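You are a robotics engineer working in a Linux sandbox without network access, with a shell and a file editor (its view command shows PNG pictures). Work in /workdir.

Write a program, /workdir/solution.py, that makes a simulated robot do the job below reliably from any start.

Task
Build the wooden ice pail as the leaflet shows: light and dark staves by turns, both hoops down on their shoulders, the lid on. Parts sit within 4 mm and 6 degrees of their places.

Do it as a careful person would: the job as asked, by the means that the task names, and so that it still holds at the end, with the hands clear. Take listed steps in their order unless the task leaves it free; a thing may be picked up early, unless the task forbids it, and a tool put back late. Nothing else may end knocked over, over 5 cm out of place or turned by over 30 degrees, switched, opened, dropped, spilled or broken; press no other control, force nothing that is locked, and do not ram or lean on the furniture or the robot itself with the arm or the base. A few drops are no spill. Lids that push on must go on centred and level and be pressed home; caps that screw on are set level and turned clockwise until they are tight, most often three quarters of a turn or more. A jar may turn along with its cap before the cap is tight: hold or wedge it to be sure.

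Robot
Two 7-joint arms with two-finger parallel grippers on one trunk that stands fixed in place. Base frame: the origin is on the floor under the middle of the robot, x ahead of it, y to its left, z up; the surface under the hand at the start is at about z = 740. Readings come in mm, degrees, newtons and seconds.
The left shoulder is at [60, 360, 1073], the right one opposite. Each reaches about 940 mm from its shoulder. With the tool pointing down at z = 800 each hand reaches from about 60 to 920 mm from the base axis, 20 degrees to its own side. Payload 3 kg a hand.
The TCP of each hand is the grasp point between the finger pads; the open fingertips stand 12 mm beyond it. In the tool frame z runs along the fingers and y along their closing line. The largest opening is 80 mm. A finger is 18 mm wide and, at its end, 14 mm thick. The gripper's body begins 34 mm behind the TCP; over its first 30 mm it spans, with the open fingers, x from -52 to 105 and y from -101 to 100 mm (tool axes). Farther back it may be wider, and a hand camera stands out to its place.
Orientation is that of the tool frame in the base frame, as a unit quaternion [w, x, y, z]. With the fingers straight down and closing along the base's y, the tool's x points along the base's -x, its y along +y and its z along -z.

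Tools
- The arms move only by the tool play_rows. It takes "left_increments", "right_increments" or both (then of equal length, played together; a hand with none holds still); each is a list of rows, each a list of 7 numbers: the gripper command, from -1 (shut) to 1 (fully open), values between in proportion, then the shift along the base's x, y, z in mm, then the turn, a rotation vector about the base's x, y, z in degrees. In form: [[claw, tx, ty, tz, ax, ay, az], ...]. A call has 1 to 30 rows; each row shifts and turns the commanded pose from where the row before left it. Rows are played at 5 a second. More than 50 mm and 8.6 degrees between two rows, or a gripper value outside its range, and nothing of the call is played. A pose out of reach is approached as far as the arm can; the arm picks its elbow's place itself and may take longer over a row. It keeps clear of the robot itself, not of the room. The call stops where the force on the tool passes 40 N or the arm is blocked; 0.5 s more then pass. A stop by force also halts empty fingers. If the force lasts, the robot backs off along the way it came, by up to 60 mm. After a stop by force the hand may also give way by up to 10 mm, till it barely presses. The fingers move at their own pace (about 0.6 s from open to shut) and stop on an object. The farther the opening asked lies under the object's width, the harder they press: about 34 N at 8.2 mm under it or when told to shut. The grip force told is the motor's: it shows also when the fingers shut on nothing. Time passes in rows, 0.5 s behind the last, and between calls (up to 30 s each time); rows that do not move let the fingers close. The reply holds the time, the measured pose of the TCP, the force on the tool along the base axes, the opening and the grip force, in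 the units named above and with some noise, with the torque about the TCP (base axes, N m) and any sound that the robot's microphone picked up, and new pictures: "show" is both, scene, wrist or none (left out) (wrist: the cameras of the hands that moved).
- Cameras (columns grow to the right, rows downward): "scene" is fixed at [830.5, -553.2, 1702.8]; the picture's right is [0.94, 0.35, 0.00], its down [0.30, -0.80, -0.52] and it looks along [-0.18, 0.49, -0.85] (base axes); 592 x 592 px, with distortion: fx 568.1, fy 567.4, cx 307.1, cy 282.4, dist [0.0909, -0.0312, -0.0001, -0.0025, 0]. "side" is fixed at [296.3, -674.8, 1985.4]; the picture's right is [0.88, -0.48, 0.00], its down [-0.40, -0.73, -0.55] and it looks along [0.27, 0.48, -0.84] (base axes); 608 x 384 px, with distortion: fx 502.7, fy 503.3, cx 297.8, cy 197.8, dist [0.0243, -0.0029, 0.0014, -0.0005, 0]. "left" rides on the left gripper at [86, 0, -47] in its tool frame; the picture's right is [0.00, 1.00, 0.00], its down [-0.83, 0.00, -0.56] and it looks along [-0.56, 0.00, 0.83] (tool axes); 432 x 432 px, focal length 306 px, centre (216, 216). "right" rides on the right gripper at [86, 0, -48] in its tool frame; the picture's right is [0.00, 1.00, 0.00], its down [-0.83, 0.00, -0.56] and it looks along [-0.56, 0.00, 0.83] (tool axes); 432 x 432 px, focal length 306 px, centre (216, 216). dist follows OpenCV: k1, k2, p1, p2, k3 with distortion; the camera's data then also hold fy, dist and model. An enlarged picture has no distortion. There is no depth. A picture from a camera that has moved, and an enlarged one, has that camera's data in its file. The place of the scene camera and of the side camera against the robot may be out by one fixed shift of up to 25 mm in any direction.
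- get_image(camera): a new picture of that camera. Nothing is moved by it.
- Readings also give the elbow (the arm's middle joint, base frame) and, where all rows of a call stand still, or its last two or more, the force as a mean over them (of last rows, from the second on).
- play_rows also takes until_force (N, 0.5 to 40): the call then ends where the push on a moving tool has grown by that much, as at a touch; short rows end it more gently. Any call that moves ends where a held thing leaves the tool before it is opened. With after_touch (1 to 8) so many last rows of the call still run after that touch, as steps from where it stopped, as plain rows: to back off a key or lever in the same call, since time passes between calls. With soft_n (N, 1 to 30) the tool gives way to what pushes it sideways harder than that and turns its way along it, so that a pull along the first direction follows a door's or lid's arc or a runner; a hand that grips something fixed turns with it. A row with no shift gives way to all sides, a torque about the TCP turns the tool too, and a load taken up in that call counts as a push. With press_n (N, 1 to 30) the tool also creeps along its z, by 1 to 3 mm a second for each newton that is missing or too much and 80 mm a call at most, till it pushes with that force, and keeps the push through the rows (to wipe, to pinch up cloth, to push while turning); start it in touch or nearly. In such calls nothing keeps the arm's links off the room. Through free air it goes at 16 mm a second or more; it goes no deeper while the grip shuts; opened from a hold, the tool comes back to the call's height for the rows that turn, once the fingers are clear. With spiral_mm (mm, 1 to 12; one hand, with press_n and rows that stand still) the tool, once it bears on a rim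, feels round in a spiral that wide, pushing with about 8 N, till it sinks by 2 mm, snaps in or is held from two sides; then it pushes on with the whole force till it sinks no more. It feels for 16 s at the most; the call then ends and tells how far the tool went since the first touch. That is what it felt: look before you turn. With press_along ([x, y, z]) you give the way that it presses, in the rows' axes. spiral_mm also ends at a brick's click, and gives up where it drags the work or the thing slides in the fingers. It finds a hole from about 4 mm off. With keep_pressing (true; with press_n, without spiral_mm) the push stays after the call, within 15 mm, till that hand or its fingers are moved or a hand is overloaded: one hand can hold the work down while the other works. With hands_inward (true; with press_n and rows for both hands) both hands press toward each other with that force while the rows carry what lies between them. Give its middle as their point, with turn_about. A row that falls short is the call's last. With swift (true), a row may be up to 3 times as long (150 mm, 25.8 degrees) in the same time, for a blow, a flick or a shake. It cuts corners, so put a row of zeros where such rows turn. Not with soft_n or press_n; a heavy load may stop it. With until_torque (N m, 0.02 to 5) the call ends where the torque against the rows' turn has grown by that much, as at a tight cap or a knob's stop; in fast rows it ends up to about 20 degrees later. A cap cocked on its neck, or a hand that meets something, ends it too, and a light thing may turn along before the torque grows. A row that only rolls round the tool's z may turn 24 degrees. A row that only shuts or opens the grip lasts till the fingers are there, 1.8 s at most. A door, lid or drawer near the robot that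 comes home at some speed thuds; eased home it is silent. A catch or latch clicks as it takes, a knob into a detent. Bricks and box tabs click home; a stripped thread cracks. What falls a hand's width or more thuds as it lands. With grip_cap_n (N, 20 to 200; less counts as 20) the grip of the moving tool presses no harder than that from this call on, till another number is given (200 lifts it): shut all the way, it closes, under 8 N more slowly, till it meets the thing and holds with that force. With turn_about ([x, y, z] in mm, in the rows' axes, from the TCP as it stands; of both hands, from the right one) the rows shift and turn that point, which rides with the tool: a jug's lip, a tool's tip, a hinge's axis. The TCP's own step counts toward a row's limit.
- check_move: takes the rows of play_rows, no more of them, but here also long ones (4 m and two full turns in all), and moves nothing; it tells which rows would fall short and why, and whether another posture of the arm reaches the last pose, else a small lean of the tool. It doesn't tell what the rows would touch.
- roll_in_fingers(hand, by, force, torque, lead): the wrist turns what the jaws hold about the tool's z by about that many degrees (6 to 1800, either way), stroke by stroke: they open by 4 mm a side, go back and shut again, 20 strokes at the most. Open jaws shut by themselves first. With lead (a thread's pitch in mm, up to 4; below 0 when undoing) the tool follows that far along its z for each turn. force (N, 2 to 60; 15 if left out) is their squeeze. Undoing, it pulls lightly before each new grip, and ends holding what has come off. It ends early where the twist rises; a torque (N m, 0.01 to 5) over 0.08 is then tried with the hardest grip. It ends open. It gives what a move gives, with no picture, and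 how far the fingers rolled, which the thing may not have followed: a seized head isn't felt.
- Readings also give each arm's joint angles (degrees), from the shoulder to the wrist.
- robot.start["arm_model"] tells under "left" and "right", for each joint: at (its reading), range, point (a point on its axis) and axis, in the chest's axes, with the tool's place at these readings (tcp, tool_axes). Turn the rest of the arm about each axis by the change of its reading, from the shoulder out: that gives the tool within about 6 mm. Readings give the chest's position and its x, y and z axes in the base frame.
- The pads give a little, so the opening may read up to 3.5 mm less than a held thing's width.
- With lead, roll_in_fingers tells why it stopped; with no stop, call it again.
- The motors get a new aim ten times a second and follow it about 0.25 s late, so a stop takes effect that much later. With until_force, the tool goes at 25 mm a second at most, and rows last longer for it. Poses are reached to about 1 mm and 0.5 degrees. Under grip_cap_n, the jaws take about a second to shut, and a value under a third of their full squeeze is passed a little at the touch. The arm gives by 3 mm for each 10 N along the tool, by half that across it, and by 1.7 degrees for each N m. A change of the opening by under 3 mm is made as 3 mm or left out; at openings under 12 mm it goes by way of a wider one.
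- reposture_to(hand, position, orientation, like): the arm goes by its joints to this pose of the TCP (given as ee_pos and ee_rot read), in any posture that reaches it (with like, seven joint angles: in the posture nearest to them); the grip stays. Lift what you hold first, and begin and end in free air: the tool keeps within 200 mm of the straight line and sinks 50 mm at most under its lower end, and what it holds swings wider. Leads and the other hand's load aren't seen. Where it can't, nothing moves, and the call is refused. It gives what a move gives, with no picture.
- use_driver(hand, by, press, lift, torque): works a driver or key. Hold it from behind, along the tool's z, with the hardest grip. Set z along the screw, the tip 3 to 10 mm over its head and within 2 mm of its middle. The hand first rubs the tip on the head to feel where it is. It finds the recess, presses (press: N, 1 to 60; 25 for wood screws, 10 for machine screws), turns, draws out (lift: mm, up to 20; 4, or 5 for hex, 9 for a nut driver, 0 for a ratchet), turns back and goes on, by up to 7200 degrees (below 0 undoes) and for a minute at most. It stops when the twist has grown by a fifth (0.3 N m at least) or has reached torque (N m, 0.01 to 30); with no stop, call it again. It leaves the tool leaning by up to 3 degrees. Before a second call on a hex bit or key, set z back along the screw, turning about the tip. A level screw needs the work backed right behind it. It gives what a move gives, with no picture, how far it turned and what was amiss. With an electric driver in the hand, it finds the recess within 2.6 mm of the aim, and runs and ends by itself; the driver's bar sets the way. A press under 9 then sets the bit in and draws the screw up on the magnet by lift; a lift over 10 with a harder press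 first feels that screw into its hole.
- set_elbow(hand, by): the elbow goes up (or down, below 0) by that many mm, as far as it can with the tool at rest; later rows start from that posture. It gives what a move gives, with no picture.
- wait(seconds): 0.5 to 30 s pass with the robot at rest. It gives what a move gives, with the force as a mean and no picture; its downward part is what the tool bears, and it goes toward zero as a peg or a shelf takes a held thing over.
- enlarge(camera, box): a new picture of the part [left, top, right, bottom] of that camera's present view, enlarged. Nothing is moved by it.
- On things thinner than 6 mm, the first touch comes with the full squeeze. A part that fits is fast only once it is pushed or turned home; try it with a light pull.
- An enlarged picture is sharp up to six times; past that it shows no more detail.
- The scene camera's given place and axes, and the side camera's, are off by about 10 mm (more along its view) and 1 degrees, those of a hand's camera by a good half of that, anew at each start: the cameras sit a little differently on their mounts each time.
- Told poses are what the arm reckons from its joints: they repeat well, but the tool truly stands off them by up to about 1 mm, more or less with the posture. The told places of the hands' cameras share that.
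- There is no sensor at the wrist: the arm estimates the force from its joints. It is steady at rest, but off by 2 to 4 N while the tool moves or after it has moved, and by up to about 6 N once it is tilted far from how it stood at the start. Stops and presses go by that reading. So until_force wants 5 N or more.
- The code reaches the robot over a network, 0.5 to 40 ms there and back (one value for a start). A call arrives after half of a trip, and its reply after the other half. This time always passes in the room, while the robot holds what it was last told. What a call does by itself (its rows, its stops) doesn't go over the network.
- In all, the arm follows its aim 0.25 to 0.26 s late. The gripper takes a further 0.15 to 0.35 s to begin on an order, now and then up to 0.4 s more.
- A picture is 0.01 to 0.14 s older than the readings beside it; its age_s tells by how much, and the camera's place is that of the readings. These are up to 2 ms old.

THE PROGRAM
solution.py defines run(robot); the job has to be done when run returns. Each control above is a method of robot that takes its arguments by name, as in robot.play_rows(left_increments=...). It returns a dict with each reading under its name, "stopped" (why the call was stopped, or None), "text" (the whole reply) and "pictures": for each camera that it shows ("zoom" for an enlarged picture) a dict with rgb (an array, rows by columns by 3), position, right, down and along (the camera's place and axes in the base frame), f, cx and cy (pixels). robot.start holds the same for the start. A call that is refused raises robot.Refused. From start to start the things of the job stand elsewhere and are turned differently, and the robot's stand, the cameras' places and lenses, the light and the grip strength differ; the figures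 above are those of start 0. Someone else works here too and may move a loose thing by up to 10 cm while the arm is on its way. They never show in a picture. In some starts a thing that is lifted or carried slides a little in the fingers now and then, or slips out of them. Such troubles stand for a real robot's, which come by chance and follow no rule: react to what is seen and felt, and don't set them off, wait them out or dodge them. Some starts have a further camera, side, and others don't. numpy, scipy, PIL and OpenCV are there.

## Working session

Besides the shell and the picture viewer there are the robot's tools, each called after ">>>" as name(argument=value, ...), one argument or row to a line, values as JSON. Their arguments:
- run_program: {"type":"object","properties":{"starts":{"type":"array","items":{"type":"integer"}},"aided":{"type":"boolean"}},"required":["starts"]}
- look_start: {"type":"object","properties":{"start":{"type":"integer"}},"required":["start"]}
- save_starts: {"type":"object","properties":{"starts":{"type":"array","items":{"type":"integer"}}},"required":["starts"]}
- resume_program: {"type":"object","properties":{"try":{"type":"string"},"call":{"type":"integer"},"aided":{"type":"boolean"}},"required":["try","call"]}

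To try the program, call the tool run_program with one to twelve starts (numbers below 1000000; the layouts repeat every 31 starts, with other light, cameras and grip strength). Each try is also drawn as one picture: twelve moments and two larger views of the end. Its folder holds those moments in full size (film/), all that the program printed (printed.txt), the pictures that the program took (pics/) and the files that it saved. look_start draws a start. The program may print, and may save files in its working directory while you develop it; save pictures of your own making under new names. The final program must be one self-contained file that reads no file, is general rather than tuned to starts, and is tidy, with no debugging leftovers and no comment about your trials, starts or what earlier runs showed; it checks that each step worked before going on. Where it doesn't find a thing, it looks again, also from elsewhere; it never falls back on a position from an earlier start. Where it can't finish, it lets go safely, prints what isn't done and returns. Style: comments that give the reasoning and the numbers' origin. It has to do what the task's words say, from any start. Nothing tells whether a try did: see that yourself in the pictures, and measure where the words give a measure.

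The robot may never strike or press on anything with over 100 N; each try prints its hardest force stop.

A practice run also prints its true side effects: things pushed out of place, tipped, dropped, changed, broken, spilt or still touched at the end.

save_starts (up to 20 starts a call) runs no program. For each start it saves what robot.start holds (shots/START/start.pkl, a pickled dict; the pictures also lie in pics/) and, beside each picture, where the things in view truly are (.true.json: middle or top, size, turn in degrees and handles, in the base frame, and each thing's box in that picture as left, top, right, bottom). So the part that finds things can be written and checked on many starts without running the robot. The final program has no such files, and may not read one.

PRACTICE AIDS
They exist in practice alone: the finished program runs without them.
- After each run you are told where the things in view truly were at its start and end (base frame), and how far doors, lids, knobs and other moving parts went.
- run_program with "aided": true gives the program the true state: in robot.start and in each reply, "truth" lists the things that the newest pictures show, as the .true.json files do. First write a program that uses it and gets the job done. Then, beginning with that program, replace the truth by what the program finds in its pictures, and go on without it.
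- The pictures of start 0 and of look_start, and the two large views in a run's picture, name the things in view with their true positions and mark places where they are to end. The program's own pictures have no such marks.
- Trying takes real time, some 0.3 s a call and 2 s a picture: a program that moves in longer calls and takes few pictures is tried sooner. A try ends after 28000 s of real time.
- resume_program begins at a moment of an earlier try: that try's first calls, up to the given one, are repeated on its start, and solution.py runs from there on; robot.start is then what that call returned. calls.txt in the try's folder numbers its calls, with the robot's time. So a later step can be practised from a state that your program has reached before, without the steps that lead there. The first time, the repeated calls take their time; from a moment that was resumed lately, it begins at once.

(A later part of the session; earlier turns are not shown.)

```bash
cd /workdir && cat src/30_vision.py src/50_parts.py
```

```text
# ------------------------------------------------------------------ vision

# The hand camera in the tool frame as the robot tells it (x right, y down, z along the view).
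TOLD_MOUNT = pose((85.9, 0, -47.7), rot('y', -34.22) @ rot('z', 90))
PICTURE, FOCAL = 432, 305.8
# How far a tool may truly stand off its told pose: shifts, then turns.
TOOL_DOUBT = (0.7, 0.7, 0.7, 0.12, 0.12, 0.12)
# Between flat pads a part can only slide along them and turn about the closing line (tool axes).
PADS = (2, 0.25, 2, 0.7, 2, 0.25)
# Search width and tolerance in pixels for each round of a fit.
WIDE = ((14, 8), (10, 5), (6, 3), (4, 2), (3, 1.5), (2, 1))
NARROW = WIDE[2:]
TURNS = 12                      # edge directions that a search tells apart


def turn_of(normals):
    return np.round(np.arctan2(normals[:, 1], normals[:, 0]) * TURNS / np.pi).astype(int) % TURNS


class Node:
    """A pose relative to a parent (None: the base frame), and what is believed of it beforehand."""

    def __init__(self, T, doubt=TOOL_DOUBT, parent=None):
        self.parent = parent
        self.believe(doubt, T)

    def believe(self, doubt, T=None):
        """doubt: the likely errors, three shifts and three turns, along the parent's axes."""
        self.T = (self.T if T is None else T).copy()
        self.prior, R = self.T.copy(), self.T[:3, :3]
        lever = self.T[:3, 3] if doubt is PADS else np.zeros(3)     # a held part turns about the TCP
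        scale = np.block([[R, np.radians(np.cross(lever, R.T).T)], [np.zeros((3, 3)), R]]) / np.c_[list(doubt)]
        self.stiffness = scale.T @ scale

    def chain(self):
        return (self.parent.chain() if self.parent else []) + [self]

    def world(self):
        return self.parent.world() @ self.T if self.parent else self.T


class Thing:
    """A shape at a pose."""

    def __init__(self, name, shape, node=None):
        self.name, self.shape, self.node = name, shape, node

    def pose(self):
        return self.node.world()

    def middle(self):
        return apply(self.pose(), self.shape.middle)


class View:
    """A hand camera's picture.  tool is the hand's pose when it was taken and
    mount the camera's pose on the hand; a fit may adjust both."""

    def __init__(self, picture, mount):
        axes = Rotation.from_matrix(np.array([picture[k] for k in ('right', 'down', 'along')]).T)
        self.told = pose(picture['position'], axes.as_matrix()) @ inv(TOLD_MOUNT)
        self.tool, self.mount = Node(self.told), mount
        self.rgb, self.f = picture['rgb'], picture['f']
        self.centre = np.array([picture['cx'], picture['cy']]) - 0.5
        # The root evens out the grain between bright and dark faces.
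        self.image = cv2.GaussianBlur(np.sqrt(self.rgb.astype(np.float32) + 10), (0, 0), 0.7)
        self.hands = []         # the robot's hands, which hide things in this picture
        self.maps, self.heed = {}, np.ones((TURNS, PICTURE, PICTURE), np.uint8)

    def camera(self):
        return self.tool.world() @ self.mount.T

    def pixels(self, X):
        return self.f * X[..., :2] / np.maximum(X[..., 2:], 1.0) + self.centre

    def across(self, X, D):
        """Unit normals in the picture of edges along D at X, and their pixels per mm."""
        t = D[:, :2] - X[:, :2] / X[:, 2:] * D[:, 2:]
        length = norm(t, axis=1) + 1e-9
        return np.c_[-t[:, 1], t[:, 0]] / length[:, None], length * self.f / X[:, 2]

    def overlook(self, things):
        """From now on the edges of these things are no evidence for anything else."""
        self.maps, self.heed = {}, np.ones_like(self.heed)
        for thing in things:
            P, D, L = self.edges_of(thing, things)
            A = inv(self.camera()) @ thing.pose()
            X, D = apply(A, P), D @ A[:3, :3].T
            ends = [np.rint(self.pixels(X + side * L[:, None] * D)).astype(int).tolist() for side in (-0.7, 0.7)]
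            for a, b, turn in zip(*ends, turn_of(self.across(X, D)[0])):
                for k in range(turn - 2, turn + 3):
                    cv2.line(self.heed[k % TURNS], a, b, 0, 4)

    def unhidden(self, points, others):
        """Which points (base frame) are hidden neither by others nor by the fingers."""
        eye = self.camera()[:3, 3]
        seen = np.ones(len(points), bool)
        for other in list(others) + self.hands:
            if seen.any():
                back = inv(other.pose())
                seen[seen] = ~other.shape.hides(apply(back, eye), apply(back, points[seen]))
        return seen

    def shows(self, points, others=()):
        """Which points are in the picture and not hidden."""
        X = apply(inv(self.camera()), points)
        u = self.pixels(X)
        seen = (X[:, 2] > 20) & (u > 4).all(1) & (u < PICTURE - 5).all(1)
        seen[seen] = self.unhidden(points[seen], others)
        return seen

    def edges_of(self, thing, others):
        """The thing's edge points, tangents and lengths that this picture should show."""
        T = thing.pose()
        P, D, L = thing.shape.outline(apply(inv(T), self.camera()[:3, 3]))
        seen = self.shows(apply(T, P), [o for o in others if o is not thing])
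        return P[seen], D[seen], L[seen]

    def nearest_edges(self, u, normals, width, tolerance):
        """Along each normal: the offset of the likeliest edge, and its strength (0: none)."""
        steps = np.arange(-width - 1, width + 1.01, 0.5)
        along = np.c_[normals[:, 1], -normals[:, 0]]
        profile = 0
        for k in (-2, -1, 0, 1, 2):
            at = (u[:, None] + steps[None, :, None] * normals[:, None] + k * along[:, None]).astype(np.float32)
            profile = profile + cv2.remap(self.image, at[..., 0], at[..., 1], cv2.INTER_CUBIC,
                                          borderMode=cv2.BORDER_REPLICATE) / 5
        slope = norm(profile[:, 2:] - profile[:, :-2], axis=2)
        steps = steps[2:-2]
        a, b, c = slope[:, :-2], slope[:, 1:-1], slope[:, 2:]
        peak = (b > a) & (b >= c) & (b > 0.14)          # grain alone stays under this
        best = (peak * np.sqrt(b) * np.exp(-0.5 * (steps / tolerance) ** 2)).argmax(1)
        a, b, c, peak = (v[np.arange(len(u)), best] for v in (a, b, c, peak))
        return steps[best] + 0.25 * (a - c) / np.minimum(a - 2 * b + c, -1e-6), b * peak

    def edge_maps(self, spread):
        """For each edge direction, how much more edge lies within spread pixels than is usual there."""
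        if spread not in self.maps:
            gx, gy = (cv2.Sobel(self.image, cv2.CV_32F, *d) / 8 for d in ((1, 0), (0, 1)))
            c, s = (cv2.GaussianBlur(m.sum(2), (0, 0), 0.8) for m in (gx * gx - gy * gy, 2 * gx * gy))
            power = np.hypot(c, s)
            strength = power / (power + max(0.03, 8 * np.median(power)))
            angle = np.arctan2(s, c) / 2
            disc = cv2.getStructuringElement(cv2.MORPH_ELLIPSE, (2 * spread - 1,) * 2)
            maps = [self.heed[k] * strength * np.cos(angle - k * np.pi / TURNS) ** 16 for k in range(TURNS)]
            maps = np.array([cv2.GaussianBlur(cv2.dilate(m, disc), (0, 0), 0.5 * spread) for m in maps], np.float32)
            self.maps[spread] = maps - 0.7 * cv2.GaussianBlur(maps.mean(0), (0, 0), 4.0 * spread)
        return self.maps[spread]

    def scan(self, shape, T, shifts, step, others):
        """Edge evidence for the shape at T moved by each shift (base frame), which lie step mm
        apart, and the length of edge in pixels that it rests on."""
        camera = self.camera()
        A = inv(camera) @ T
        middle = apply(A, shape.middle)
        slack = self.f * (shape.radius + norm(shifts, axis=1).max()) / max(middle[2], 1.0)
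        if middle[2] < 40 or abs(self.pixels(middle) - PICTURE / 2).max() > PICTURE / 2 + slack:
            return 0.0, 0.0
        P, D, L = shape.outline(inv(A)[:3, 3])
        X = apply(A, P)
        keep = np.flatnonzero((X[:, 2] > 20) & self.unhidden(apply(T, P), others))
        if len(keep) < 8:
            return 0.0, 0.0
        every = len(keep) // 140 + 1
        X, D, L = X[keep[::every]], D[keep[::every]], L[keep[::every]] * every
        normals, scale = self.across(X, D @ A[:3, :3].T)
        maps = self.edge_maps(int(np.clip(round(0.6 * step * self.f / np.median(X[:, 2])), 1, 8)))
        u = self.pixels(X.astype(np.float32) + (shifts @ camera[:3, :3]).astype(np.float32)[:, None])
        u = np.rint(u).astype(np.int32)
        inside = ((u >= 0) & (u < PICTURE)).all(2)
        u *= inside[..., None]
        return (maps[turn_of(normals), u[..., 1], u[..., 0]] * inside) @ (L * scale), inside @ (L * scale)

    def colour(self, thing, others):
        """The median colour of the thing's faces, or None if too little of them shows."""
        T, camera = thing.pose(), self.camera()
        paint = thing.shape.paint
        paint = apply(T, paint[~thing.shape.hides(apply(inv(T), camera[:3, 3]), paint)])
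        paint = paint[self.shows(paint, [o for o in others if o is not thing])]
        if len(paint) < 4:
            return None
        u = np.rint(self.pixels(apply(inv(camera), paint))).astype(int)
        return np.median(self.rgb[u[:, 1], u[:, 0]], axis=0) + 1.0


def scan(views, shape, poses, shifts, step, others=(), count=1, ground=None):
    """Tries each pose at each shift; returns the best-scoring places, each well apart from the better
    ones.  With a Ground, each place is first lowered onto it, and left out if it couldn't stay there."""
    found = []
    for T in poses:
        moves = shifts
        if ground:
            T, moves = ground.rest(shape, T, shifts)
        if len(moves):
            sums, lengths = zip(*[v.scan(shape, T, moves, step, others) for v in views])
            # The added length keeps a few edges at a picture's border from scoring well.
            scores = sum(sums, np.zeros(len(moves))) / (sum(lengths) + 250.0)
            found.append((scores.max(), pose(moves[scores.argmax()]) @ T))
    best = []
    for _, T in sorted(found, key=lambda entry: -entry[0]):
        if len(best) < count and all(norm(T[:3, 3] - U[:3, 3]) > 2.5 * step for U in best):
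            best.append(T)
    return best


def search(views, shape, poses, half, step, others=(), count=1, ground=None):
    """Scans over the table, up to half (x, y) from each pose."""
    # What shows of a shape changes with its place, so a wide area is taken tile by tile.
    tiles = np.ceil(np.array(half) / 65.0).astype(int)
    reach = np.array(half) / tiles
    middles = grid(*[(2 * np.arange(n) - n + 1) * r for n, r in zip(tiles, reach)], [0])
    return scan(views, shape, [pose(m) @ T for m in middles for T in poses],
                grid(span(reach[0], step), span(reach[1], step), [0]), step, others, count, ground)


class Match:
    """A thing's edge points in one view, paired with edges found in the picture."""

    def __init__(self, view, thing, edges, width, tolerance):
        self.view, self.thing = view, thing
        P, D, L = edges
        A = inv(view.camera()) @ thing.pose()
        X = apply(A, P)
        u = view.pixels(X)
        self.normals, scale = view.across(X, D @ A[:3, :3].T)
        offsets, strength = view.nearest_edges(u, self.normals, width, tolerance)
        self.points, self.found = P, u + offsets[:, None] * self.normals
        # Points that crowd together in the picture tell no more than one of them does.
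        self.share = np.minimum(1.0, L * scale / 6)
        self.weights = np.minimum(1.0, strength / 0.6) * self.share
        self.hits = (strength > 0) & (abs(offsets) < 1.3)
        self.marks = np.minimum(1.0, strength / 0.5) * np.exp(-0.5 * (offsets / np.hypot(0.8, 0.15 * scale)) ** 2)
        column, row = np.clip(np.rint(u), 0, PICTURE - 1).astype(int).T
        overlooked = view.heed[turn_of(self.normals), row, column] == 0
        self.marks[overlooked] = 0.0
        self.share[overlooked] *= 0.3

    def linearise(self, index):
        """Residuals in pixels, and their derivatives by the nodes in index."""
        view, camera = self.view, self.view.camera()
        W = apply(self.thing.pose(), self.points)
        X = apply(inv(camera), W)
        residuals = ((view.pixels(X) - self.found) * self.normals).sum(1)
        slope = np.c_[self.normals, -(self.normals * X[:, :2]).sum(1) / X[:, 2]] * (view.f / X[:, 2:])
        slope = slope @ camera[:3, :3].T
        frames = [(n, n.world(), 1) for n in self.thing.node.chain()]
        frames += [(n, n.world(), -1) for n in view.tool.chain()] + [(view.mount, camera, -1)]
        J = np.zeros((len(W), 6 * len(index)))
        for node, F, sign in frames:
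            if node in index:
                g = slope @ F[:3, :3]
                k = 6 * index[node]
                J[:, k:k + 6] += sign * np.c_[g, np.radians(np.cross(apply(inv(F), W), g))]
        return residuals, J


def adjust(matches, nodes, tolerance, rounds=3):
    """Gauss-Newton steps on the nodes; residuals well over tolerance count for little."""
    index = {node: k for k, node in enumerate(nodes)}
    for _ in range(rounds):
        H = block_diag(*[n.stiffness for n in nodes])
        b = H @ np.concatenate([to_vector(inv(n.prior) @ n.T) for n in nodes])
        for match in matches:
            r, J = match.linearise(index)
            # Neighbouring points err together, so each is credited with 1 px, not its own 0.2 px.
            w = match.weights / (1 + (r / (0.5 * tolerance)) ** 2)
            H += J.T @ (J * w[:, None])
            b += J.T @ (w * r)
        for node, d in zip(nodes, np.linalg.solve(H, -b).reshape(-1, 6)):
            node.T = node.T @ from_vector(d)


def pair_up(pairs, others, width, tolerance, cache=None):
    cache = {} if cache is None else cache
    for view, thing in pairs:
        if (view, thing) not in cache:
            cache[view, thing] = view.edges_of(thing, others)
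    return [Match(v, t, cache[v, t], width, tolerance) for v, t in pairs if len(cache[v, t][0]) >= 3]


def fit(pairs, nodes, others=(), schedule=WIDE):
    """Moves the nodes till each (view, thing) pair's edges lie on the picture's; returns the matches."""
    cache = {}
    for k, (width, tolerance) in enumerate(schedule):
        if k == 2:
            cache = {}          # what is hidden may have changed with the first, large steps
        adjust(pair_up(pairs, others, width, tolerance, cache), nodes, tolerance)
    return pair_up(pairs, others, 2, 1, cache)


def support(matches, thing=None):
    """The share of a thing's expected edges that the pictures really show."""
    mine = [m for m in matches if thing is None or m.thing is thing]
    return sum((m.share * m.marks).sum() for m in mine) / (sum(m.share.sum() for m in mine) + 3.0)


# ------------------------------------------------------------------- parts

# What is believed of a pose before a fit (likely errors: shifts, then turns).
STANDING = (20, 20, 0.7, 0.15, 0.15, 15)        # flat on the board
LOOSE = (20, 20, 5, 3, 3, 15)                   # at rest somewhere, perhaps over the board's edge
ANYHOW = (10, 10, 10, 10, 10, 10)               # dropped
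KNOWN = (4, 4, 1, 0.6, 0.6, 3)                  # where it was last seen
PLACED = (2, 2, 2, 1.5, 1.5, 1.5)               # just let go of
SEATED = (0.4, 0.4, 0.3, 0.4, 0.4, 0.6)         # the play that the fits leave
# Support (see there) is about 0.6 to 0.9 for a true fit, and under 0.45 for chance edges.
SURE = 0.5


class Part(Thing):
    def __init__(self, name, kind, T):
        super().__init__(name, SHAPES[kind], Node(T, LOOSE))
        self.kind, self.seat = kind, None       # seat: its place on the foot, once it is there
        self.tried = []                         # the tool poses at which it has been taken
        self.lost = False                       # whether it has to be searched for

    def put(self, T, doubt, parent=None):
        """Gives the part a pose relative to a parent node."""
        self.node.parent = parent
        self.node.believe(doubt, T)


def is_round(kind):
    return kind in ('liner', 'drain plate', 'lid')


def has_fallen(T):
    return lean(T) > 45


def spun(kind, T, turns):
    """A part's pose, turned by each angle about the vertical through its middle."""
    if is_round(kind) and lean(T) < 5:
        return [T]
    middle = apply(T, SHAPES[kind].middle)
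    return [pose(middle) @ turned('z', a) @ pose(-middle) @ T for a in turns]


def standing(kind, point):
    """A part upright on the board, with its middle over a point."""
    return pose((*(point - SHAPES[kind].middle)[:2], BOARD_Z))


def attitudes(kind, point):
    """Poses, about 11 degrees apart and with the middle at a point, in which a dropped part may lie."""
    # A stave's and a hoop's other attitudes are lookalikes of these.
    for tip in np.arange(0, {'stave': 91, 'black hoop': 46, 'brass hoop': 46}.get(kind, 181), 11.25):
        if kind == 'stave':         # unless nearly upright, it lies on a face, not on a bevelled side
            spins = np.arange(0, 360, 15) if tip < 20 else (-25, 0, 25) if tip < 90 else (-25, 0, 25, 180)
        else:
            spins = [0] if is_round(kind) else np.arange(0, 45, 7.5)
        turns = np.linspace(0, 360, 1 + int(35 * np.sin(np.radians(tip))), endpoint=False)
        for turn, spin in itertools.product(turns, spins):
            yield pose(point, rot('z', turn) @ rot('y', -tip) @ rot('z', spin)) @ pose(-SHAPES[kind].middle)


class Ground:
    """A map of the heights of the table and the things on it."""
    CELL, CORNER, SIZE = 2.0, np.array([200.0, -900.0]), (550, 900)

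    def __init__(self, things):
        self.height = np.zeros(self.SIZE, np.float32)
        for thing in things:
            for corners in thing.shape.corners:
                corners = apply(thing.pose(), corners)
                top = np.zeros(self.SIZE, np.float32)
                cv2.fillConvexPoly(top, cv2.convexHull(self.cells(corners)[:, ::-1]), corners[:, 2].max())
                self.height = np.maximum(self.height, top)
        # Places are tried 6 mm apart, so a thing's outline counts as 2 mm smaller where
        # it is in the way, and as 6 mm larger where it holds something up.
        self.firm, self.near = cv2.erode(self.height, np.ones((3, 3))), cv2.dilate(self.height, np.ones((7, 7)))

    def cells(self, points):
        return np.clip(np.rint((points[..., :2] - self.CORNER) / self.CELL), 0, np.array(self.SIZE) - 1).astype(np.int32)

    def under(self, points):
        return self.height[tuple(self.cells(points).T)]

    def rest(self, shape, T, shifts):
        """Lowers a shape from each shift of T; returns a pose, and the shifts of it at which the shape stays."""
        points, middle = apply(T, shape.sparse), apply(T, shape.middle)
        i, j = self.cells(points + shifts[:, None]).transpose(2, 0, 1)
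        rise = (self.firm[i, j] - points[:, 2]).max(1)
        # An attitude that is 5 degrees off leaves up to 9 mm under what really touches.
        touches = (points[:, 2] + rise[:, None] < self.near[i, j] + 9) & (self.near[i, j] > 0)
        sides = (points - middle) @ (circle(1, 0, 8) @ rot('z', heading(T[:3, 2])).T).T > -4
        stays = (touches @ sides).all(1)
        if not stays.any():
            return T, []
        lift = np.median(rise[stays])
        return raised(T, lift), (shifts + (rise[:, None] - lift) * UP)[stays]


def lookalikes(kind, T):
    """Poses in which a part has nearly the same outline as at T."""
    if kind.endswith('hoop'):           # only the lugs tell these apart
        return [T @ turned('z', a) for a in (0, 45, 90, 135)]
    middle = SHAPES[kind].middle
    flips = {'stave': 'xyz', 'liner': 'x'}.get(kind, '') if has_fallen(T) else ''
    return [T] + [T @ pose(middle) @ turned(axis, 180) @ pose(-middle) for axis in flips]


def misfit(kind, A, B):
    """How far two poses of a part lie apart: mm at its middle, and degrees."""
    middle = SHAPES[kind].middle
    D = inv(A) @ B
    return norm(apply(D, middle) - middle), lean(D) if is_round(kind) else norm(to_vector(D)[3:])


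def seats(kind, turns):
    """A part's places on the foot, one for each turn about the pail's axis."""
    at = {'stave': (STAVE_APOTHEM, 0, GROOVE_FLOOR),
          'black hoop': (0, 0, GROOVE_FLOOR + LOWER_SHOULDER),
          'brass hoop': (0, 0, GROOVE_FLOOR + UPPER_SHOULDER - 1),      # it sinks 1 mm past the shoulder's edge
          'liner': (0, 0, FOOT_TOP), 'drain plate': (0, 0, FOOT_TOP + LINER_FLOOR),
          'lid': (0, 0, FOOT_TOP + LINER_HEIGHT - LID_PLUG)}[kind]
    return [turned('z', turn) @ pose(at) for turn in turns]


def joined(parts):
    """One shape out of several parts, in the first one's frame."""
    s = Shape()
    for part in parts:
        T, shape = inv(parts[0].pose()) @ part.pose(), part.shape
        s.points += list(apply(T, shape.points))
        s.tangents += list(shape.tangents @ T[:3, :3].T)
        s.lengths += list(shape.lengths)
        s.cloud += list(apply(T, shape.cloud))
        s.solids += [planes @ inv(T) for planes in shape.solids]
    return s.finish()


# ------------------------------------------------------------------- grips

# T: the tool's pose in the part's frame; dislike: a cost that ranks the grips; width: of the
# part between the pads; coming and leaving: the openings to come down with and to let go with.
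Grip = namedtuple('Grip', 'T dislike width coming leaving')


def fingertip(tilt):
    """How far the corners of a tilted pad's end lie below and ahead of the TCP."""
    c, s = np.cos(np.radians(tilt)), np.sin(np.radians(abs(tilt)))
    return 12 * c + 9 * s, 9 * c + 12 * s


def grips(kind, fallen=False):
    """The ways to take a part.  A tilt about the closing line keeps the pads flat, and gains reach or room."""
    if kind == 'stave':
        # By the faces of the thin top step, 2 mm clear of the shoulder.
        for yaw, tilt in grid((90, -90), span(30, 7.5)):
            at = (4.05, 0, UPPER_SHOULDER + 2 + fingertip(tilt)[0])
            yield Grip(pose(at, tool_axes(yaw, tilt)), 0.25 * abs(tilt), 8.1, 30, 17)
    elif kind.endswith('hoop'):
        # By a lug, camera outside.  A tilt keeps the palm off the staves, but puts less pad on the lug.
        for yaw, tilt in grid((0, 180), (0, 7, 12, 17, 23, 30)):
            below, ahead = fingertip(tilt)
            at = -(SHAPES[kind].outer + 1.2 + ahead) * direction(yaw) + (below + 1.0) * UP
            yield Grip(pose(at, tool_axes(yaw, tilt)), 1.0 * tilt, 16, 32, 26)
        # By the wall; with a finger inside, it can only be moved about on the board.
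        for side, flip, tilt in grid((45, 90, 135, 225, 270, 315), (90, -90), (-20, 0, 20)):
            at = (SHAPES[kind].outer - 1.45) * direction(side) + (fingertip(tilt)[0] + 1.0) * UP
            yield Grip(pose(at, tool_axes(side + flip, tilt)), 25 + 0.5 * abs(tilt), 2.9, 26, 14)
    elif kind == 'liner':
        # By the top 12 mm of its wall: seated, the rim is only 14 mm higher than the staves.
        tilts = (-45, -35, 35, 45) if fallen else span(24, 12)
        for side, flip, tilt in grid(np.arange(0, 360, 30), (90, -90), tilts):
            at = 48.5 * direction(side) + (LINER_HEIGHT - 12 + fingertip(tilt)[0]) * UP
            yield Grip(pose(at, tool_axes(side + flip, tilt)), 0.6 * abs(tilt), 4, 26, 14)
    else:
        # By the knob.
        for yaw, tilt in grid(np.arange(0, 360, 20), (0, 10, 20, -10, -20, -30, -40)):
            height, width = (81.0, 16) if kind == 'drain plate' else (max(37.0, 20.5 + fingertip(tilt)[0]), 26)
            yield Grip(pose(height * UP, tool_axes(yaw, tilt)), 0.4 * abs(tilt), width, width + 24, width + 12)


def width_grips(swings):
    """The ways to take a stave across its width, with the tool swung off its axis by some angles.
    The middles of the pads come to lie on the outer edges of its bevels."""
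    for (z, thick), swing, yaw in itertools.product(
            ((10, 13.05), (22, 13.05), (34, 13.05), (55, 10.55), (66, 10.55), (77, 10.55), (99, 8.1)), swings, (0, 180)):
        T = pose((thick, 0, z), tool_axes(yaw, swing)) @ pose((0, 0, -2.5))
        width = 2 * (21.18 + thick * TAN_22)
        yield Grip(T, 0.0, width, width + 20, width + 14)


def swing_of(grip):
    """How far off the vertical the tool is when the part that it holds is upright."""
    return 180 - lean(grip.T)


def hand_boxes(opening):
    return np.vstack([finger_boxes(opening), BODY_BOXES])


def second_grip(first):
    """The grip with which the other hand can take a stave over and stand it up; None if there is no room."""
    hand, stave = apply(first.T, hand_shape(hand_boxes(first.leaving)).cloud), SHAPES['stave'].cloud
    for grip in sorted(width_grips(span(45, 15)), key=lambda grip: swing_of(grip) - 0.5 * grip.T[2, 3]):
        # Its camera has to be on the side away from the first hand.
        if grip.T[2, 3] > 50 and grip.T[:3, 0] @ first.T[:3, 2] > 0.1:
            poses = [inv(grip.T @ pose((0, 0, -back))) for back in (0, 20, 40, 70)]
            if (min(box_gap(hand_boxes(grip.coming), apply(T, hand)) for T in poses) > 8
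                    and box_gap(BODY_BOXES, apply(poses[0], stave)) > 4):
                return grip._replace(dislike=0.3 * swing_of(grip) + 0.1 * (99 - grip.T[2, 3]))
    return None


def hang(part, axes, grip):
    """How far below the TCP a part may reach, should it slide by 8 mm and 10 degrees in the fingers."""
    points = apply(inv(grip), part.shape.cloud)
    return 8 - min((points @ (axes @ rot('y', turn))[2]).min() for turn in (-10, 0, 10))


def box_gap(boxes, points):
    """The least distance between boxes and points."""
    if not len(points):
        return np.inf
    outside = np.maximum(boxes[:, None, 0] - points, points - boxes[:, None, 1])
    return norm(np.maximum(outside, 0), axis=2).min()
```

```bash
cd /workdir && cat src/60_bench.py
```

```text
# ------------------------------------------------------ seeing the work place

PARKED_JOINTS = (-22, -30, 21, 150, 43, 45, -70)       # elbow up and in, the same for both arms
HEADROOM = 14.0
TABLE_HALF = (220, 520)     # the board and 60 to 120 mm round it


class Bench:
    """Both arms, and what is known of the things in front of them."""

    def __init__(self, robot):
        self.arms = [Arm(robot, 'left'), Arm(robot, 'right')]
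        self.board, self.foot, self.parts = None, None, []

    def other(self, arm):
        return self.arms[arm is self.arms[0]]

    def things(self):
        return [t for t in [self.board, self.foot] + self.parts if t]

    def pail(self):
        return [self.foot] + [p for p in self.parts if p.seat is not None]

    def cloud(self, things):
        return np.vstack([apply(t.pose(), t.shape.cloud) for t in things] + [np.zeros((0, 3))])

    # ---- moving about

    def safe_height(self, arm, T):
        """The TCP's height at which the hand and its load pass over everything."""
        held = [p for p in self.parts if any(a.held is p for a in self.arms)]
        # Before the survey, nothing is taller than a stave.
        top = max(BOARD_Z + STAVE_HEIGHT, *self.cloud([t for t in self.things() if t not in held])[:, 2], 0)
        lowest = (corners_of(hand_boxes(80)) @ T[2, :3]).min()
        if arm.held:
            lowest = min(lowest, -hang(arm.held, T[:3, :3], inv(arm.held.node.T)))
        return top + HEADROOM - lowest

    def clear_above(self, arm, extra=0.0):
        """The hand's pose, raised clear of everything and by extra more."""
        return raised(arm.aim, max(0.0, self.safe_height(arm, arm.aim) + extra - arm.aim[2, 3]))

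    def swing(self, arm, T):
        """Takes a hand to a pose by the joints, and into the arm's natural posture: left to
        itself, the elbow wanders outwards as the wrist turns."""
        high = self.clear_above(arm, 50)        # a move by the joints may sink 50 mm on its way
        over = raised(T, max(0.0, self.safe_height(arm, T) + 50 - T[2, 3]))
        arm.move(self.clear_above(arm), arm.within_reach(high))
        if not arm.reposture(arm.within_reach(over), PARKED_JOINTS):
            arm.move(*arm.route(arm.aim, arm.within_reach(over), high[2, 3]))
        if norm(T[:3, 3] - arm.aim[:3, 3]) > 2:
            arm.move(raised(over, -min(50.0, over[2, 3] - T[2, 3])), T)

    def travel(self, arm, T):
        """Takes a hand to a pose over the tops of all things."""
        self.make_way(arm)
        if norm(T[:2, 3] - arm.aim[:2, 3]) < 6 and norm(to_vector(inv(T) @ arm.aim)[3:]) < 3:
            arm.move(T)
        elif min(lean(T), lean(arm.aim)) < 147:     # it is with the tool far off the vertical that the elbow strays
            self.swing(arm, T)
        else:
            arm.move(*arm.route(arm.aim, T, max(self.safe_height(arm, arm.aim), self.safe_height(arm, T))))

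    def park(self, arm):
        """Draws a hand back out of the other one's way, with its camera on the pail."""
        middle = self.foot.pose()[1, 3] if self.foot else 0.0
        T = pose((500, np.clip(middle, -90, 90) - 330 * arm.side, 1090), tool_axes(40 * arm.side, 28))
        if norm(T[:3, 3] - arm.aim[:3, 3]) > 45 or norm(to_vector(inv(T) @ arm.aim)[3:]) > 5:
            self.swing(arm, T)
        if not arm.held:
            arm.jaws(80)        # wide open, the fingers are out of the picture's middle

    def make_way(self, arm):
        self.park(self.other(arm))

    def view_from(self, arm, point, distance, yaw, tilt, points=None, margin=10.0):
        """A picture of a point; yaw counts from the arm's own heading."""
        T = arm.camera_pose(point, distance, heading(point - arm.shoulder) + yaw, tilt)
        self.travel(arm, arm.within_reach(raised(T, max(0.0, self.safe_height(arm, T) - T[2, 3]))))
        arm.settle()
        return arm.picture(points, margin)

    def overview(self, aside=0.0):
        """Two pictures from each hand, which together show the board and the table round it."""
        views = []
        for arm in self.arms:
            for x, y, z, tilt in ((560, 230, 1080, 0), (724, 250, 1056, -20)):
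                self.travel(arm, arm.within_reach(pose((x, (aside - y) * arm.side, z), tool_axes(0, tilt))))
                arm.settle()
                views.append(arm.picture())
        return views

    # ---- finding things

    def try_poses(self, views, thing, poses, doubt):
        """Fits a thing from each pose, and leaves it at the fit that the pictures support best."""
        others = [t for t in self.things() if t is not thing]
        best = (0.0, thing.pose())
        for T in poses:
            thing.put(T, doubt)
            best = max(best, (support(fit([(v, thing) for v in views], [thing.node], others)), thing.pose()),
                       key=lambda entry: entry[0])
        thing.put(best[1], doubt)
        return best[0]

    def calibrate(self):
        """Finds how the cameras really sit on the hands, from views of the foot from all round.
        The board's height is known, and that fixes what turning the hand can't."""
        foot, views, matches = self.foot, [], []
        for arm in self.arms:
            for distance, yaw, tilt in ((270, -65, 10), (330, 0, 0), (290, 0, 22), (270, 65, 10)):
                views.append(self.view_from(arm, foot.middle(), distance, yaw, tilt, self.cloud([foot]), 25))
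        for view in views:
            # Each picture is first fitted by itself, since its camera may be 10 mm off.
            T = search([view], foot.shape, [foot.pose() @ turned('z', a) for a in span(8, 4)], (27, 27), 3)[0]
            alone = Thing('foot', foot.shape, Node(T, (10, 10, 10, 1, 1, 5)))
            found = fit([(view, alone)], [alone.node])
            if support(found) > SURE:
                found[0].thing = foot
                matches += found
        views = [m.view for m in matches]
        if any(sum(v.mount is arm.mount for v in views) < 3 for arm in self.arms):
            return False
        foot.node.believe(STANDING)
        nodes = [foot.node] + [arm.mount for arm in self.arms] + [v.tool for v in views]
        adjust(matches, nodes, 100, 5)
        fit([(v, foot) for v in views], nodes, schedule=NARROW)
        # Had the foot been moved between the pictures, the fit would have to shift the hands.
        if max(norm(v.tool.T[:3, 3] - v.told[:3, 3]) for v in views) < 3:
            return True
        for arm in self.arms:
            arm.mount.T = arm.mount.prior.copy()
        return False

    def find_foot(self, views):
        foot = Part('foot', 'foot', np.eye(4))
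        poses = [pose((760, 0, BOARD_Z), rot('z', a)) for a in np.arange(0, 45, 7.5)]
        scores = []
        for T in search(views, foot.shape, poses, (190, 255), 8, count=4):
            # The cameras aren't calibrated yet, so each picture gets a fit of its own.
            each = [Thing('foot', foot.shape, Node(T, (10, 10, 10, 1, 1, 5))) for _ in views]
            scores.append((support(fit(list(zip(views, each)), [t.node for t in each])), T))
        score, T = max(scores, key=lambda entry: entry[0])
        # The foot looks the same every 45 degrees; slot 0 is the one nearest to 15 degrees left of ahead.
        foot.put(pose(T[:3, 3], rot('z', 15 + wrap(heading(T[:3, 0]) - 15, 45))), STANDING)
        return foot if score > SURE else None

    def find_board(self, views):
        board = Part('board', 'board', np.eye(4))
        poses = [pose((760, 0, BOARD_Z), rot('z', a)) for a in span(7, 1)]
        poses = search(views, board.shape, poses, (128, 190), 6, count=3)
        return board if self.try_poses(views, board, poses, STANDING) > SURE - 0.1 else None

    def find(self, part, views, centre, half):
        """Searches an area of the table for a part that stands upright; True if it is surely found."""
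        kind, others = part.kind, [t for t in self.things() if t is not part]
        poses = spun(kind, standing(kind, centre), np.arange(0, 360, 12) if kind == 'stave' else np.arange(0, 45, 7.5))
        poses = search(views, part.shape, poses, half, 6, count=12)
        # No part stands where another one does.
        poses = [T for T in poses if all(norm((apply(T, part.shape.middle) - t.middle())[:2]) > 25
                                         for t in others if t is not self.board)][:4]
        return self.try_poses(views, part, [U for T in poses for U in lookalikes(kind, T)], LOOSE) > SURE

    def name_staves(self, staves, views):
        """Deals the names of some staves out among them by how bright they look."""
        def shade(stave):
            # Each picture is exposed by itself, so a stave is compared with the board in the same one.
            pairs = [(v.colour(stave, self.things()), v.colour(self.board, self.things())) for v in views]
            return np.mean([a[1] / b[1] for a, b in pairs if a is not None and b is not None] or 1.0)

        for stave, name in zip(sorted(staves, key=shade), sorted(stave.name for stave in staves)):
            stave.name = name

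    def find_staves(self, views):
        """The staves start in the board's holders."""
        staves = [Part(name, 'stave', self.board.pose() @ pose(holder + (6.5, 0, 0), rot('z', 180)))
                  for name, holder in zip(4 * ['light stave', 'dark stave'], HOLDERS)]
        self.parts += staves
        for stave in staves:
            if self.try_poses(views, stave, [stave.pose()], STANDING) < SURE:
                if not self.find(stave, views, stave.middle(), (130, 130)):
                    return False
        self.name_staves(staves, views)
        return True

    def find_rest(self, views):
        for kind in ('liner', 'lid', 'drain plate', 'brass hoop', 'black hoop'):
            part = Part(kind, kind, np.eye(4))
            if not self.find(part, views, self.board.pose()[:3, 3], TABLE_HALF):
                return False
            self.parts.append(part)
        return True

    def survey(self):
        """Finds everything, looking again from other places if something is missed."""
        calibrated = False
        for aside in (0, 70, -50, 120):
            self.board, self.parts = None, []
            views = self.overview(aside)
            self.foot = self.find_foot(views)
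            calibrated = calibrated or (self.foot and self.calibrate())
            if self.foot and calibrated:
                self.board = self.find_board(views)
                if self.board and self.find_staves(views) and self.find_rest(views):
                    return
        raise Setback('the parts were not all found')

    def poses_on_pail(self, part, views):
        """The likeliest poses for a part that has dropped onto the pail, into its place or askew above it."""
        turns = [0] if is_round(part.kind) else np.arange(0, 360 if part.kind == 'stave' else 180, 45)
        poses = [self.foot.pose() @ seat @ from_vector((0, 0, 0, *tilt, 0))
                 for seat in seats(part.kind, turns) for tilt in grid(span(10, 10), span(10, 10))]
        return scan(views, part.shape, poses, grid(span(9, 3), span(9, 3), np.arange(0, 110, 3)), 3,
                    [t for t in self.things() if t is not part], 3)

    def find_again(self, part, views):
        """Looks for a part that may lie anyhow and on anything: near where it was, then all over the table."""
        others, before = [t for t in self.things() if t is not part], part.pose()
        for view in views:
            view.overlook(others)
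        poses = self.poses_on_pail(part, views)
        for centre, half in ((part.middle(), (130, 130)), (self.board.pose()[:3, 3], TABLE_HALF)):
            poses += search(views, part.shape, list(attitudes(part.kind, centre)), half, 6, (), 8, Ground(others))
            score = self.try_poses(views, part, [U for T in poses for U in lookalikes(part.kind, T)], ANYHOW)
            poses = [part.pose()]
            if score > SURE + 0.08:
                break
        for view in views:
            view.overlook([])
        part.lost = score < SURE
        part.put(before if part.lost else part.pose(), LOOSE)

    def off_the_pail(self, views):
        """The parts that should show well on the pail, but don't."""
        matches = pair_up(list(itertools.product(views, self.pail()[1:])), self.things(), 2, 1)
        return [p for p in self.pail()[1:] if support(matches, p) < 0.25
                and sum(m.share.sum() for m in matches if m.thing is p) > 25]

    def look_round(self):
        """Looks over the whole table again for whatever is no longer where it was; returns what it doesn't find."""
        for aside in (0, 70, -50):
            views = self.overview(aside)
            for arm in self.arms:
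                self.park(arm)
                arm.settle()
                views.append(arm.picture())
            missing = [self.foot]
            if self.see_pail(views, 130):
                for part in self.off_the_pail(views):
                    part.seat, part.lost = None, True
                    part.put(part.pose(), LOOSE)
                loose = [p for p in self.parts if p.seat is None]
                moved = [p for p in loose if p.lost or self.refit(views, p, [], LOOSE) < SURE]
                for part in sorted(moved, key=lambda p: p.lost):        # first those that may only have been nudged
                    self.find_again(part, views)
                missing = [p for p in moved if p.lost]
            if not missing:
                # Edges alone don't tell a light stave from a dark one.
                self.name_staves([p for p in loose if p.kind == 'stave'], views)
                break
        return missing

    # ---- looking closely

    def refit(self, views, part, rivals, doubt, margin=0.06):
        """Fits a part from where it is believed to be and from rival poses (base frame).  A rival
        has to be better by a margin.  Returns the support of the fit that is kept."""
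        node, others = part.node, [t for t in self.things() if t is not part]
        back = inv(node.parent.world()) if node.parent else np.eye(4)
        believed, fits = node.T.copy(), []
        for k, T in enumerate([believed] + [back @ T for T in rivals]):
            if all(max(misfit(part.kind, T, U)) > 1.5 for _, _, U in fits):
                node.believe(doubt, T)
                score = support(fit([(v, part) for v in views], [node], others))
                fits.append((score - margin * (k > 0), score, node.T.copy()))
        _, score, T = max(fits, key=lambda entry: entry[0])
        if is_round(part.kind):         # its turn about its axis can't be seen, and is kept
            T = T @ turned('z', heading((inv(T) @ believed)[:3, 0]))
        node.believe(doubt, T if score > SURE else believed)
        return score

    def look_at(self, arm, part, views):
        """Adds a picture to the views of a part at rest, and measures it; False if it isn't there."""
        arm.settle()
        views.append(arm.picture(self.cloud([part]), 18))
        others = [t for t in self.things() if t is not part]
        rivals = search(views, part.shape, spun(part.kind, part.pose(), span(12, 3)), (16, 16), 2, others)
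        if has_fallen(part.pose()):
            rivals += lookalikes(part.kind, rivals[0])
        if self.refit(views, part, rivals, LOOSE if lean(part.pose()) > 3 else KNOWN) < SURE:
            return False
        return support(pair_up([(views[-1], part)], others, 2, 1)) > SURE - 0.08

    def see_held(self, arm, views):
        """Measures how the held part sits in the fingers; False if it can't be made out."""
        part = arm.held
        part.node.T = from_vector(to_vector(part.node.T @ arm.grip.T) * (1, 0, 1, 0, 1, 0)) @ inv(arm.grip.T)
        shifts = grid(span(9, 1.5), [0], span(12, 1.5)) @ arm.at[:3, :3].T
        poses = [arm.at @ turned('y', turn) @ part.node.T for turn in span(30, 1.5)]
        rivals = scan(views, part.shape, poses, shifts, 1.5, [t for t in self.things() if t is not part], 2)
        return self.refit(views, part, rivals, PADS) > SURE

    def see_pail(self, views, reach=20.0):
        """Measures where the pail stands, up to reach from where it did; False if it can't be made out."""
        pail, node = self.pail(), self.foot.node
        believed = node.T.copy()

        def fit_from(T):
            node.believe(STANDING, pose((*T[:2, 3], BOARD_Z), rot('z', heading(T[:3, 0]))))
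            for part in pail[1:]:
                part.put(part.seat, SEATED, node)
            score = support(fit(list(itertools.product(views, pail)), [p.node for p in pail], self.things()))
            return score, [p.node.T.copy() for p in pail]

        best = fit_from(believed)
        step, turn, count = (2, 12, 1) if reach <= 20 else (5, 21, 3)
        for T in search(views, joined(pail), [believed @ turned('z', a) for a in span(turn, 3)], (reach, reach), step,
                        [t for t in self.things() if t not in pail], count):
            if max(misfit('foot', T, best[1][0])) > 3:
                rival = fit_from(T)
                best = rival if rival[0] > best[0] + 0.04 else best
        for part, T in zip(pail, best[1]):
            part.node.T = T
        if best[0] < SURE - 0.08:
            node.T = believed
        return best[0] >= SURE - 0.08

    def from_other(self, arm, points):
        """A picture from the parked hand while arm works."""
        view = self.other(arm).picture(points, 10)
        view.hands.append(Thing('hand', hand_shape(hand_boxes(arm.width())), arm.node))
        return view

    def watch(self, arm, points):
        """As from_other, but the two arms' reckonings differ by a millimetre or two, so the
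        pail is used to line the picture up; None if that fails."""
        view = self.from_other(arm, points)
        pail, camera = self.pail(), view.camera()
        shifts = grid(span(6, 1), span(6, 1), [0]) @ camera[:3, :3].T
        T = scan([view], joined(pail), [self.foot.pose()], shifts, 1.0, [t for t in self.things() if t not in pail])[0]
        view.tool.believe((1.5, 1.5, 1.5, 0.15, 0.15, 0.15), self.foot.pose() @ inv(T) @ view.told)
        matches = fit([(view, p) for p in pail], [view.tool], self.things(), NARROW)
        return view if support(matches) > SURE - 0.08 else None
```

```bash
cd /workdir && cat src/65_plan.py
```

```text
# --------------------------------------------------- choosing how to do it

ORDER = ('light stave', 'dark stave', 'black hoop', 'brass hoop', 'liner', 'drain plate', 'lid')
# place: the part's pose to be, in the foot's frame; blockers: loose parts in the hand's way.
Plan = namedtuple('Plan', 'cost part arm grip place blockers')
# Costs are in about the worth of one degree of tilt at a hoop's lug.
BLOCKER_COST = 45.0


class Planner(Bench):
    drawn = False               # whether the pail has been drawn to a better place

    def to_do(self):
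        """The parts that aren't on the pail, in the leaflet's order; of staves a toppled one first, then the nearest."""
        def turn(part):
            held = any(arm.held is part for arm in self.arms)
            return ORDER.index(part.name), not held, not has_fallen(part.pose()), norm(part.middle() - self.foot.middle())

        return sorted((p for p in self.parts if p.seat is None), key=turn)

    def free_seats(self, part):
        """The places that the leaflet leaves for a part."""
        taken = defaultdict(list)
        for p in self.pail()[1:]:
            taken[p.name].append(heading(p.seat[:3, 0]))
        if part.kind == 'stave':
            turns = 90 * np.arange(4) + (45 if part.name == 'dark stave' else 0)
            turns = [t for t in turns if all(abs(wrap(t - u)) > 1 for u in taken[part.name])]
        elif part.kind.endswith('hoop'):        # lugs over light staves, and over each other
            others = taken['black hoop'] + taken['brass hoop']
            turns = others[0] + np.array([0, 180]) if others else (0, 90, 180, 270)
        else:
            turns = np.arange(0, 360, 30)
        return seats(part.kind, turns)

    def free_spots(self, part, keep_clear):
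        """Places where a part can stand, away from other things and from some points."""
        radius = norm(part.shape.cloud[:, :2] - part.shape.middle[:2], axis=1).max()

        def room_at(points, things):
            things = [t for t in things if t is not part]
            # The middles count too, so that nothing is stood inside a hoop.
            taken = np.vstack([self.cloud(things), keep_clear] + [t.middle() for t in things])
            return KDTree(taken[:, :2]).query(points[:, :2])[0] - radius

        # A part may jut out over the board's ends, as the hoops do at first.
        points = apply(self.board.pose(), grid(*[span(half, 10) for half in BOARD_HALF - (radius + 5, 35)], [0]))
        room = room_at(points, self.things())
        if is_round(part.kind):         # these also stand well on the two rails of an empty holder
            tops = apply(self.board.pose(), HOLDERS + RAIL_HEIGHT * UP)
            points, room = np.vstack([points, tops]), np.r_[room, np.minimum(room_at(tops, self.things()[1:]), 20)]
        # More than 45 mm of room is of no use; then the shorter way counts.
        worth = np.minimum(room, 45) - 0.05 * norm(points - part.middle(), axis=1)
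        spots = []
        for k in np.argsort(-worth):
            if (room[k] > 8 and len(spots) < (30 if part.kind == 'stave' else 12)
                    and all(norm(points[k] - p) > 45 for p in spots)):
                spots.append(points[k])
        return self.places_at(part, spots)

    def places_at(self, part, spots):
        turns = np.arange(0, 360, 60 if is_round(part.kind) else 30)
        return [inv(self.foot.pose()) @ pose(p, rot('z', a)) @ pose(part.shape.middle * (-1, -1, 0))
                for p in spots for a in turns]

    def handy(self, part, places):
        """Those of the places from which one arm can bring a part on to a free seat."""
        foot, pail, seats = self.foot.pose(), self.pail(), self.free_seats(part)

        def reaches(arm, grip, place):
            return self.strain(arm, foot @ place @ grip.T, BOARD_Z + 2 * PAIL_TOP) < 20

        def fits(grip, seat):
            gaps = self.gaps(foot @ seat @ grip.T, grip.leaving, part, foot @ seat)
            return min(gaps[p] for p in pail) >= 1

        ways = [(arm, grip) for arm, grip in itertools.product(self.arms, grips(part.kind))
                if any(reaches(arm, grip, seat) and fits(grip, seat) for seat in seats)]
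        return [place for place in places if any(reaches(arm, grip, place) for arm, grip in ways)]

    def plan_aside(self, part, keep_clear):
        """The way to stand a part on a free spot, or None."""
        spots = self.free_spots(part, keep_clear)
        # The middle of the foot, which both arms reach, is free for the stave whose turn it is.
        middle = [self.foot.pose()[:3, 3] + FOOT_TOP * UP] if part.kind == 'stave' and part is self.to_do()[0] else []
        return (self.plan(part, self.handy(part, spots)) or self.plan(part, self.places_at(part, middle))
                or self.plan(part, spots))

    def gaps(self, T, opening, part, part_pose):
        """The hand's clearance from each thing on its way down to T, where it grips the part."""
        hand = hand_boxes(opening)
        gaps = {part: box_gap(BODY_BOXES, apply(inv(T) @ part_pose, part.shape.cloud))}
        for thing in self.things():
            if thing is not part:
                points = self.cloud([thing])
                points = points[norm(points[:, :2] - T[:2, 3], axis=1) < 170 + 1.5 * (180 - lean(T))]
                gaps[thing] = min(box_gap(hand, apply(inv(backed(T, rise)), points)) for rise in (0, 12, 28, 50, 80))
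        return gaps

    def walled_in(self, T):
        """Whether the hand's body would meet the board, the leaflet or the wall."""
        x, y, z = apply(inv(self.board.pose()) @ T, BODY_OUTLINE).T
        # The leaflet leans back at about 45 degrees from 200 mm behind the board's middle,
        # and there is a wall beyond the table's end, some 200 mm to the left of the board.
        return min(z.min(), 0.7 * (z - x + 200).min(), BOARD_HALF[1] + 175 - y.max()) < 4

    def strain(self, arm, T, height):
        """How near its limits the arm is at T and straight above it; infinite if beyond them."""
        stretch = max(arm.stretch(T), arm.stretch(raised(T, height - T[2, 3])))
        room = arm.roll_room(T) if stretch < STRETCH_LIMIT + 6 and not self.walled_in(T) else -1
        return np.inf if room < 0 else 0.6 * max(0.0, stretch - 680) + 0.5 * max(0.0, 40 - room)

    def rescue_grips(self, stave):
        """The ways to take a toppled stave such that this hand or, after it, the other one can stand it up."""
        rest, ground = stave.pose(), Ground([self.board] + self.pail())
        for grip in width_grips(span(135, 15)):
            T = rest @ grip.T
            tips = apply(T, grid((-9, 9), (-51, -38, -25, 25, 38, 51), [12]))
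            rise = max(0.0, (ground.under(tips) - tips[:, 2]).max() + 1.2)
            # Pads that end up to 4 mm above the edges still hold it by its bevels.
            if lean(T) > 130 and tips[:, 2].min() + rise < apply(T, (0, 0, 2.5))[2] + 4:
                grip = grip._replace(T=inv(rest) @ raised(T, rise))
                last = grip._replace(dislike=0.3 * swing_of(grip)) if swing_of(grip) < 46 else second_grip(grip)
                if last and box_gap(BODY_BOXES, apply(inv(grip.T), stave.shape.cloud)) > 4:
                    yield grip._replace(dislike=last.dislike + 0.5 * (180 - lean(T)) + 0.5 * rise)

    def holds(self, part):
        """The arms and grips that a part can be held with."""
        for arm in self.arms:
            if arm.held is part:
                return [(arm, arm.grip._replace(T=inv(part.node.T)))]
        fallen = has_fallen(part.pose())
        ways = self.rescue_grips(part) if fallen and part.kind == 'stave' else grips(part.kind, fallen)
        return itertools.product(self.arms, ways)

    def options(self, part, places):
        """All ways within reach to bring a part to one of the places, with their costs, the cheapest first."""
        rest, foot = part.pose(), self.foot.pose()
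        top = self.cloud([t for t in self.things() if t is not part])[:, 2].max() + HEADROOM
        options = []
        for arm, grip in self.holds(part):
            pick, height = rest @ grip.T, top + hang(part, grip.T[:3, :3], grip.T)
            cost = grip.dislike + (self.strain(arm, pick, height) if lean(pick) > 100 else np.inf)
            cost += 0.1 * max(0.0, arm.side * (rest[1, 3] - foot[1, 3]))        # into the other arm's half
            # What has failed twice is tried another way, if there is one.
            cost += 10 * sum(norm(to_vector(inv(pick) @ T)) < 10 for T in part.tried[1:])
            for place in places if cost < np.inf else []:
                put = foot @ place @ grip.T
                extra = self.strain(arm, put, height)
                if extra < np.inf:
                    extra += 0.02 * abs(arm.angles(put)[0] - arm.angles(pick)[0])
                    if part.kind == 'black hoop':       # the leaflet has the lugs left and right
                        extra += 15 * abs(place[0, 0])
                    options.append((cost + extra, arm, grip, place, height))
        return sorted(options, key=lambda option: option[0])

    def plan(self, part, places, blocker_cost=np.inf):
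        """The way that leaves the most reach and room, or None."""
        rest, foot = part.pose(), self.foot.pose()
        loose = [p for p in self.parts if p.seat is None and p is not part]

        def judge(*clearances):
            gaps = {t: min(c[t] for c in clearances) for t in clearances[0]}
            blockers = [p for p in loose if gaps[p] < 3]
            least = min(gap for t, gap in gaps.items() if t not in blockers)
            return (np.inf if least < 1 else 2.0 * max(0.0, 6 - least)) + sum(blocker_cost for _ in blockers), blockers

        best, at_pick = Plan(np.inf, part, None, None, None, []), {}
        for cost, arm, grip, place, height in self.options(part, places):
            if cost >= best.cost:
                break
            pick, put = rest @ grip.T, foot @ place @ grip.T
            if id(grip) not in at_pick:
                at_pick[id(grip)] = self.gaps(pick, grip.coming, part, rest)
            if cost + judge(at_pick[id(grip)])[0] < best.cost:
                extra, blockers = judge(at_pick[id(grip)], self.gaps(put, grip.leaving, part, foot @ place))
                if cost + extra < best.cost:
                    self.make_way(arm)
                    if arm.can_follow(arm.route(arm.aim, pick, height) + arm.route(pick, put, height)):
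                        best = Plan(cost + extra, part, arm, grip, place, blockers)
        return best if best.arm else None

    def hand_room(self, plan, height):
        """Points of the space, up to a height over the board, that the hand needs for a plan."""
        hand = hand_shape(hand_boxes(plan.grip.coming)).cloud
        points = np.vstack([apply(T @ plan.grip.T, hand) for T in (plan.part.pose(), self.foot.pose() @ plan.place)])
        return points[points[:, 2] < BOARD_Z + height]

    def handle_seat(self):
        """The place of the light stave nearest to the robot, by which the pail is drawn."""
        return min(seats('stave', 90 * np.arange(4)), key=lambda seat: (self.foot.pose() @ seat)[0, 3])

    def work_place(self):
        """How the pail should be slid for all free slots to be in reach: (its poses on the way, points
        of the lane, parts that stand in the lane); None if it stands well enough as it is."""
        foot, needs = self.foot.pose(), []
        for stave in {p.name: p for p in self.parts if p.kind == 'stave' and p.seat is None}.values():
            arm = self.arms[stave.name == 'dark stave']         # each kind stands on its own side
            tools = np.array([[seat @ grip.T for grip in grips('stave') if grip.dislike < 6]
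                              for seat in self.free_seats(stave)])
            needs.append((arm, np.array([tools, raised(tools, STAVE_HEIGHT + 20)])))

        def stretch(T):
            return max(arm.stretch(T @ tools).max(0).min(1).max() for arm, tools in needs)

        if stretch(foot) < (STRETCH_LIMIT if self.drawn else 700):
            return None
        # The foot drags with 3 to 4 N.  Pulled along its face, the stave would swivel in the fingers,
        # so the foot is turned till the stave faces the way to go, drawn, and turned again.
        options, outwards = [], self.handle_seat()[:3, 0]
        for first, length, total in grid(span(60, 5), np.arange(0, 201, 8), span(30, 5)):
            A = foot @ turned('z', first)
            B = A @ pose(length * outwards)
            C = B @ turned('z', total - first)
            options.append((max(stretch(C), 682.0) + 0.04 * length + 0.06 * (abs(first) + abs(total - first)), [A, B, C]))
        trees = {t: KDTree(self.cloud([t])[:, :2]) for t in self.things() if t not in self.pail()}
        best = (stretch(foot) - 6, None)        # a smaller gain isn't worth the handling
        for cost, way in sorted(options, key=lambda option: option[0]):
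            if cost >= best[0]:
                break
            line = np.linspace(foot[:3, 3], way[-1][:3, 3], 12)
            # The foot's corners reach out 75 mm, and a finger on a stave 87 mm.
            blockers = [t for t, tree in trees.items()
                        if tree.query(line[:, :2])[0].min() < (80 if t is self.board else 92)]
            cost += sum(np.inf if t.kind in ('board', 'stave') else 12.0 for t in blockers)
            if cost < best[0]:
                best = (cost, (way, np.vstack([p + circle(92, 0) for p in line]), blockers))
        return best[1]
```

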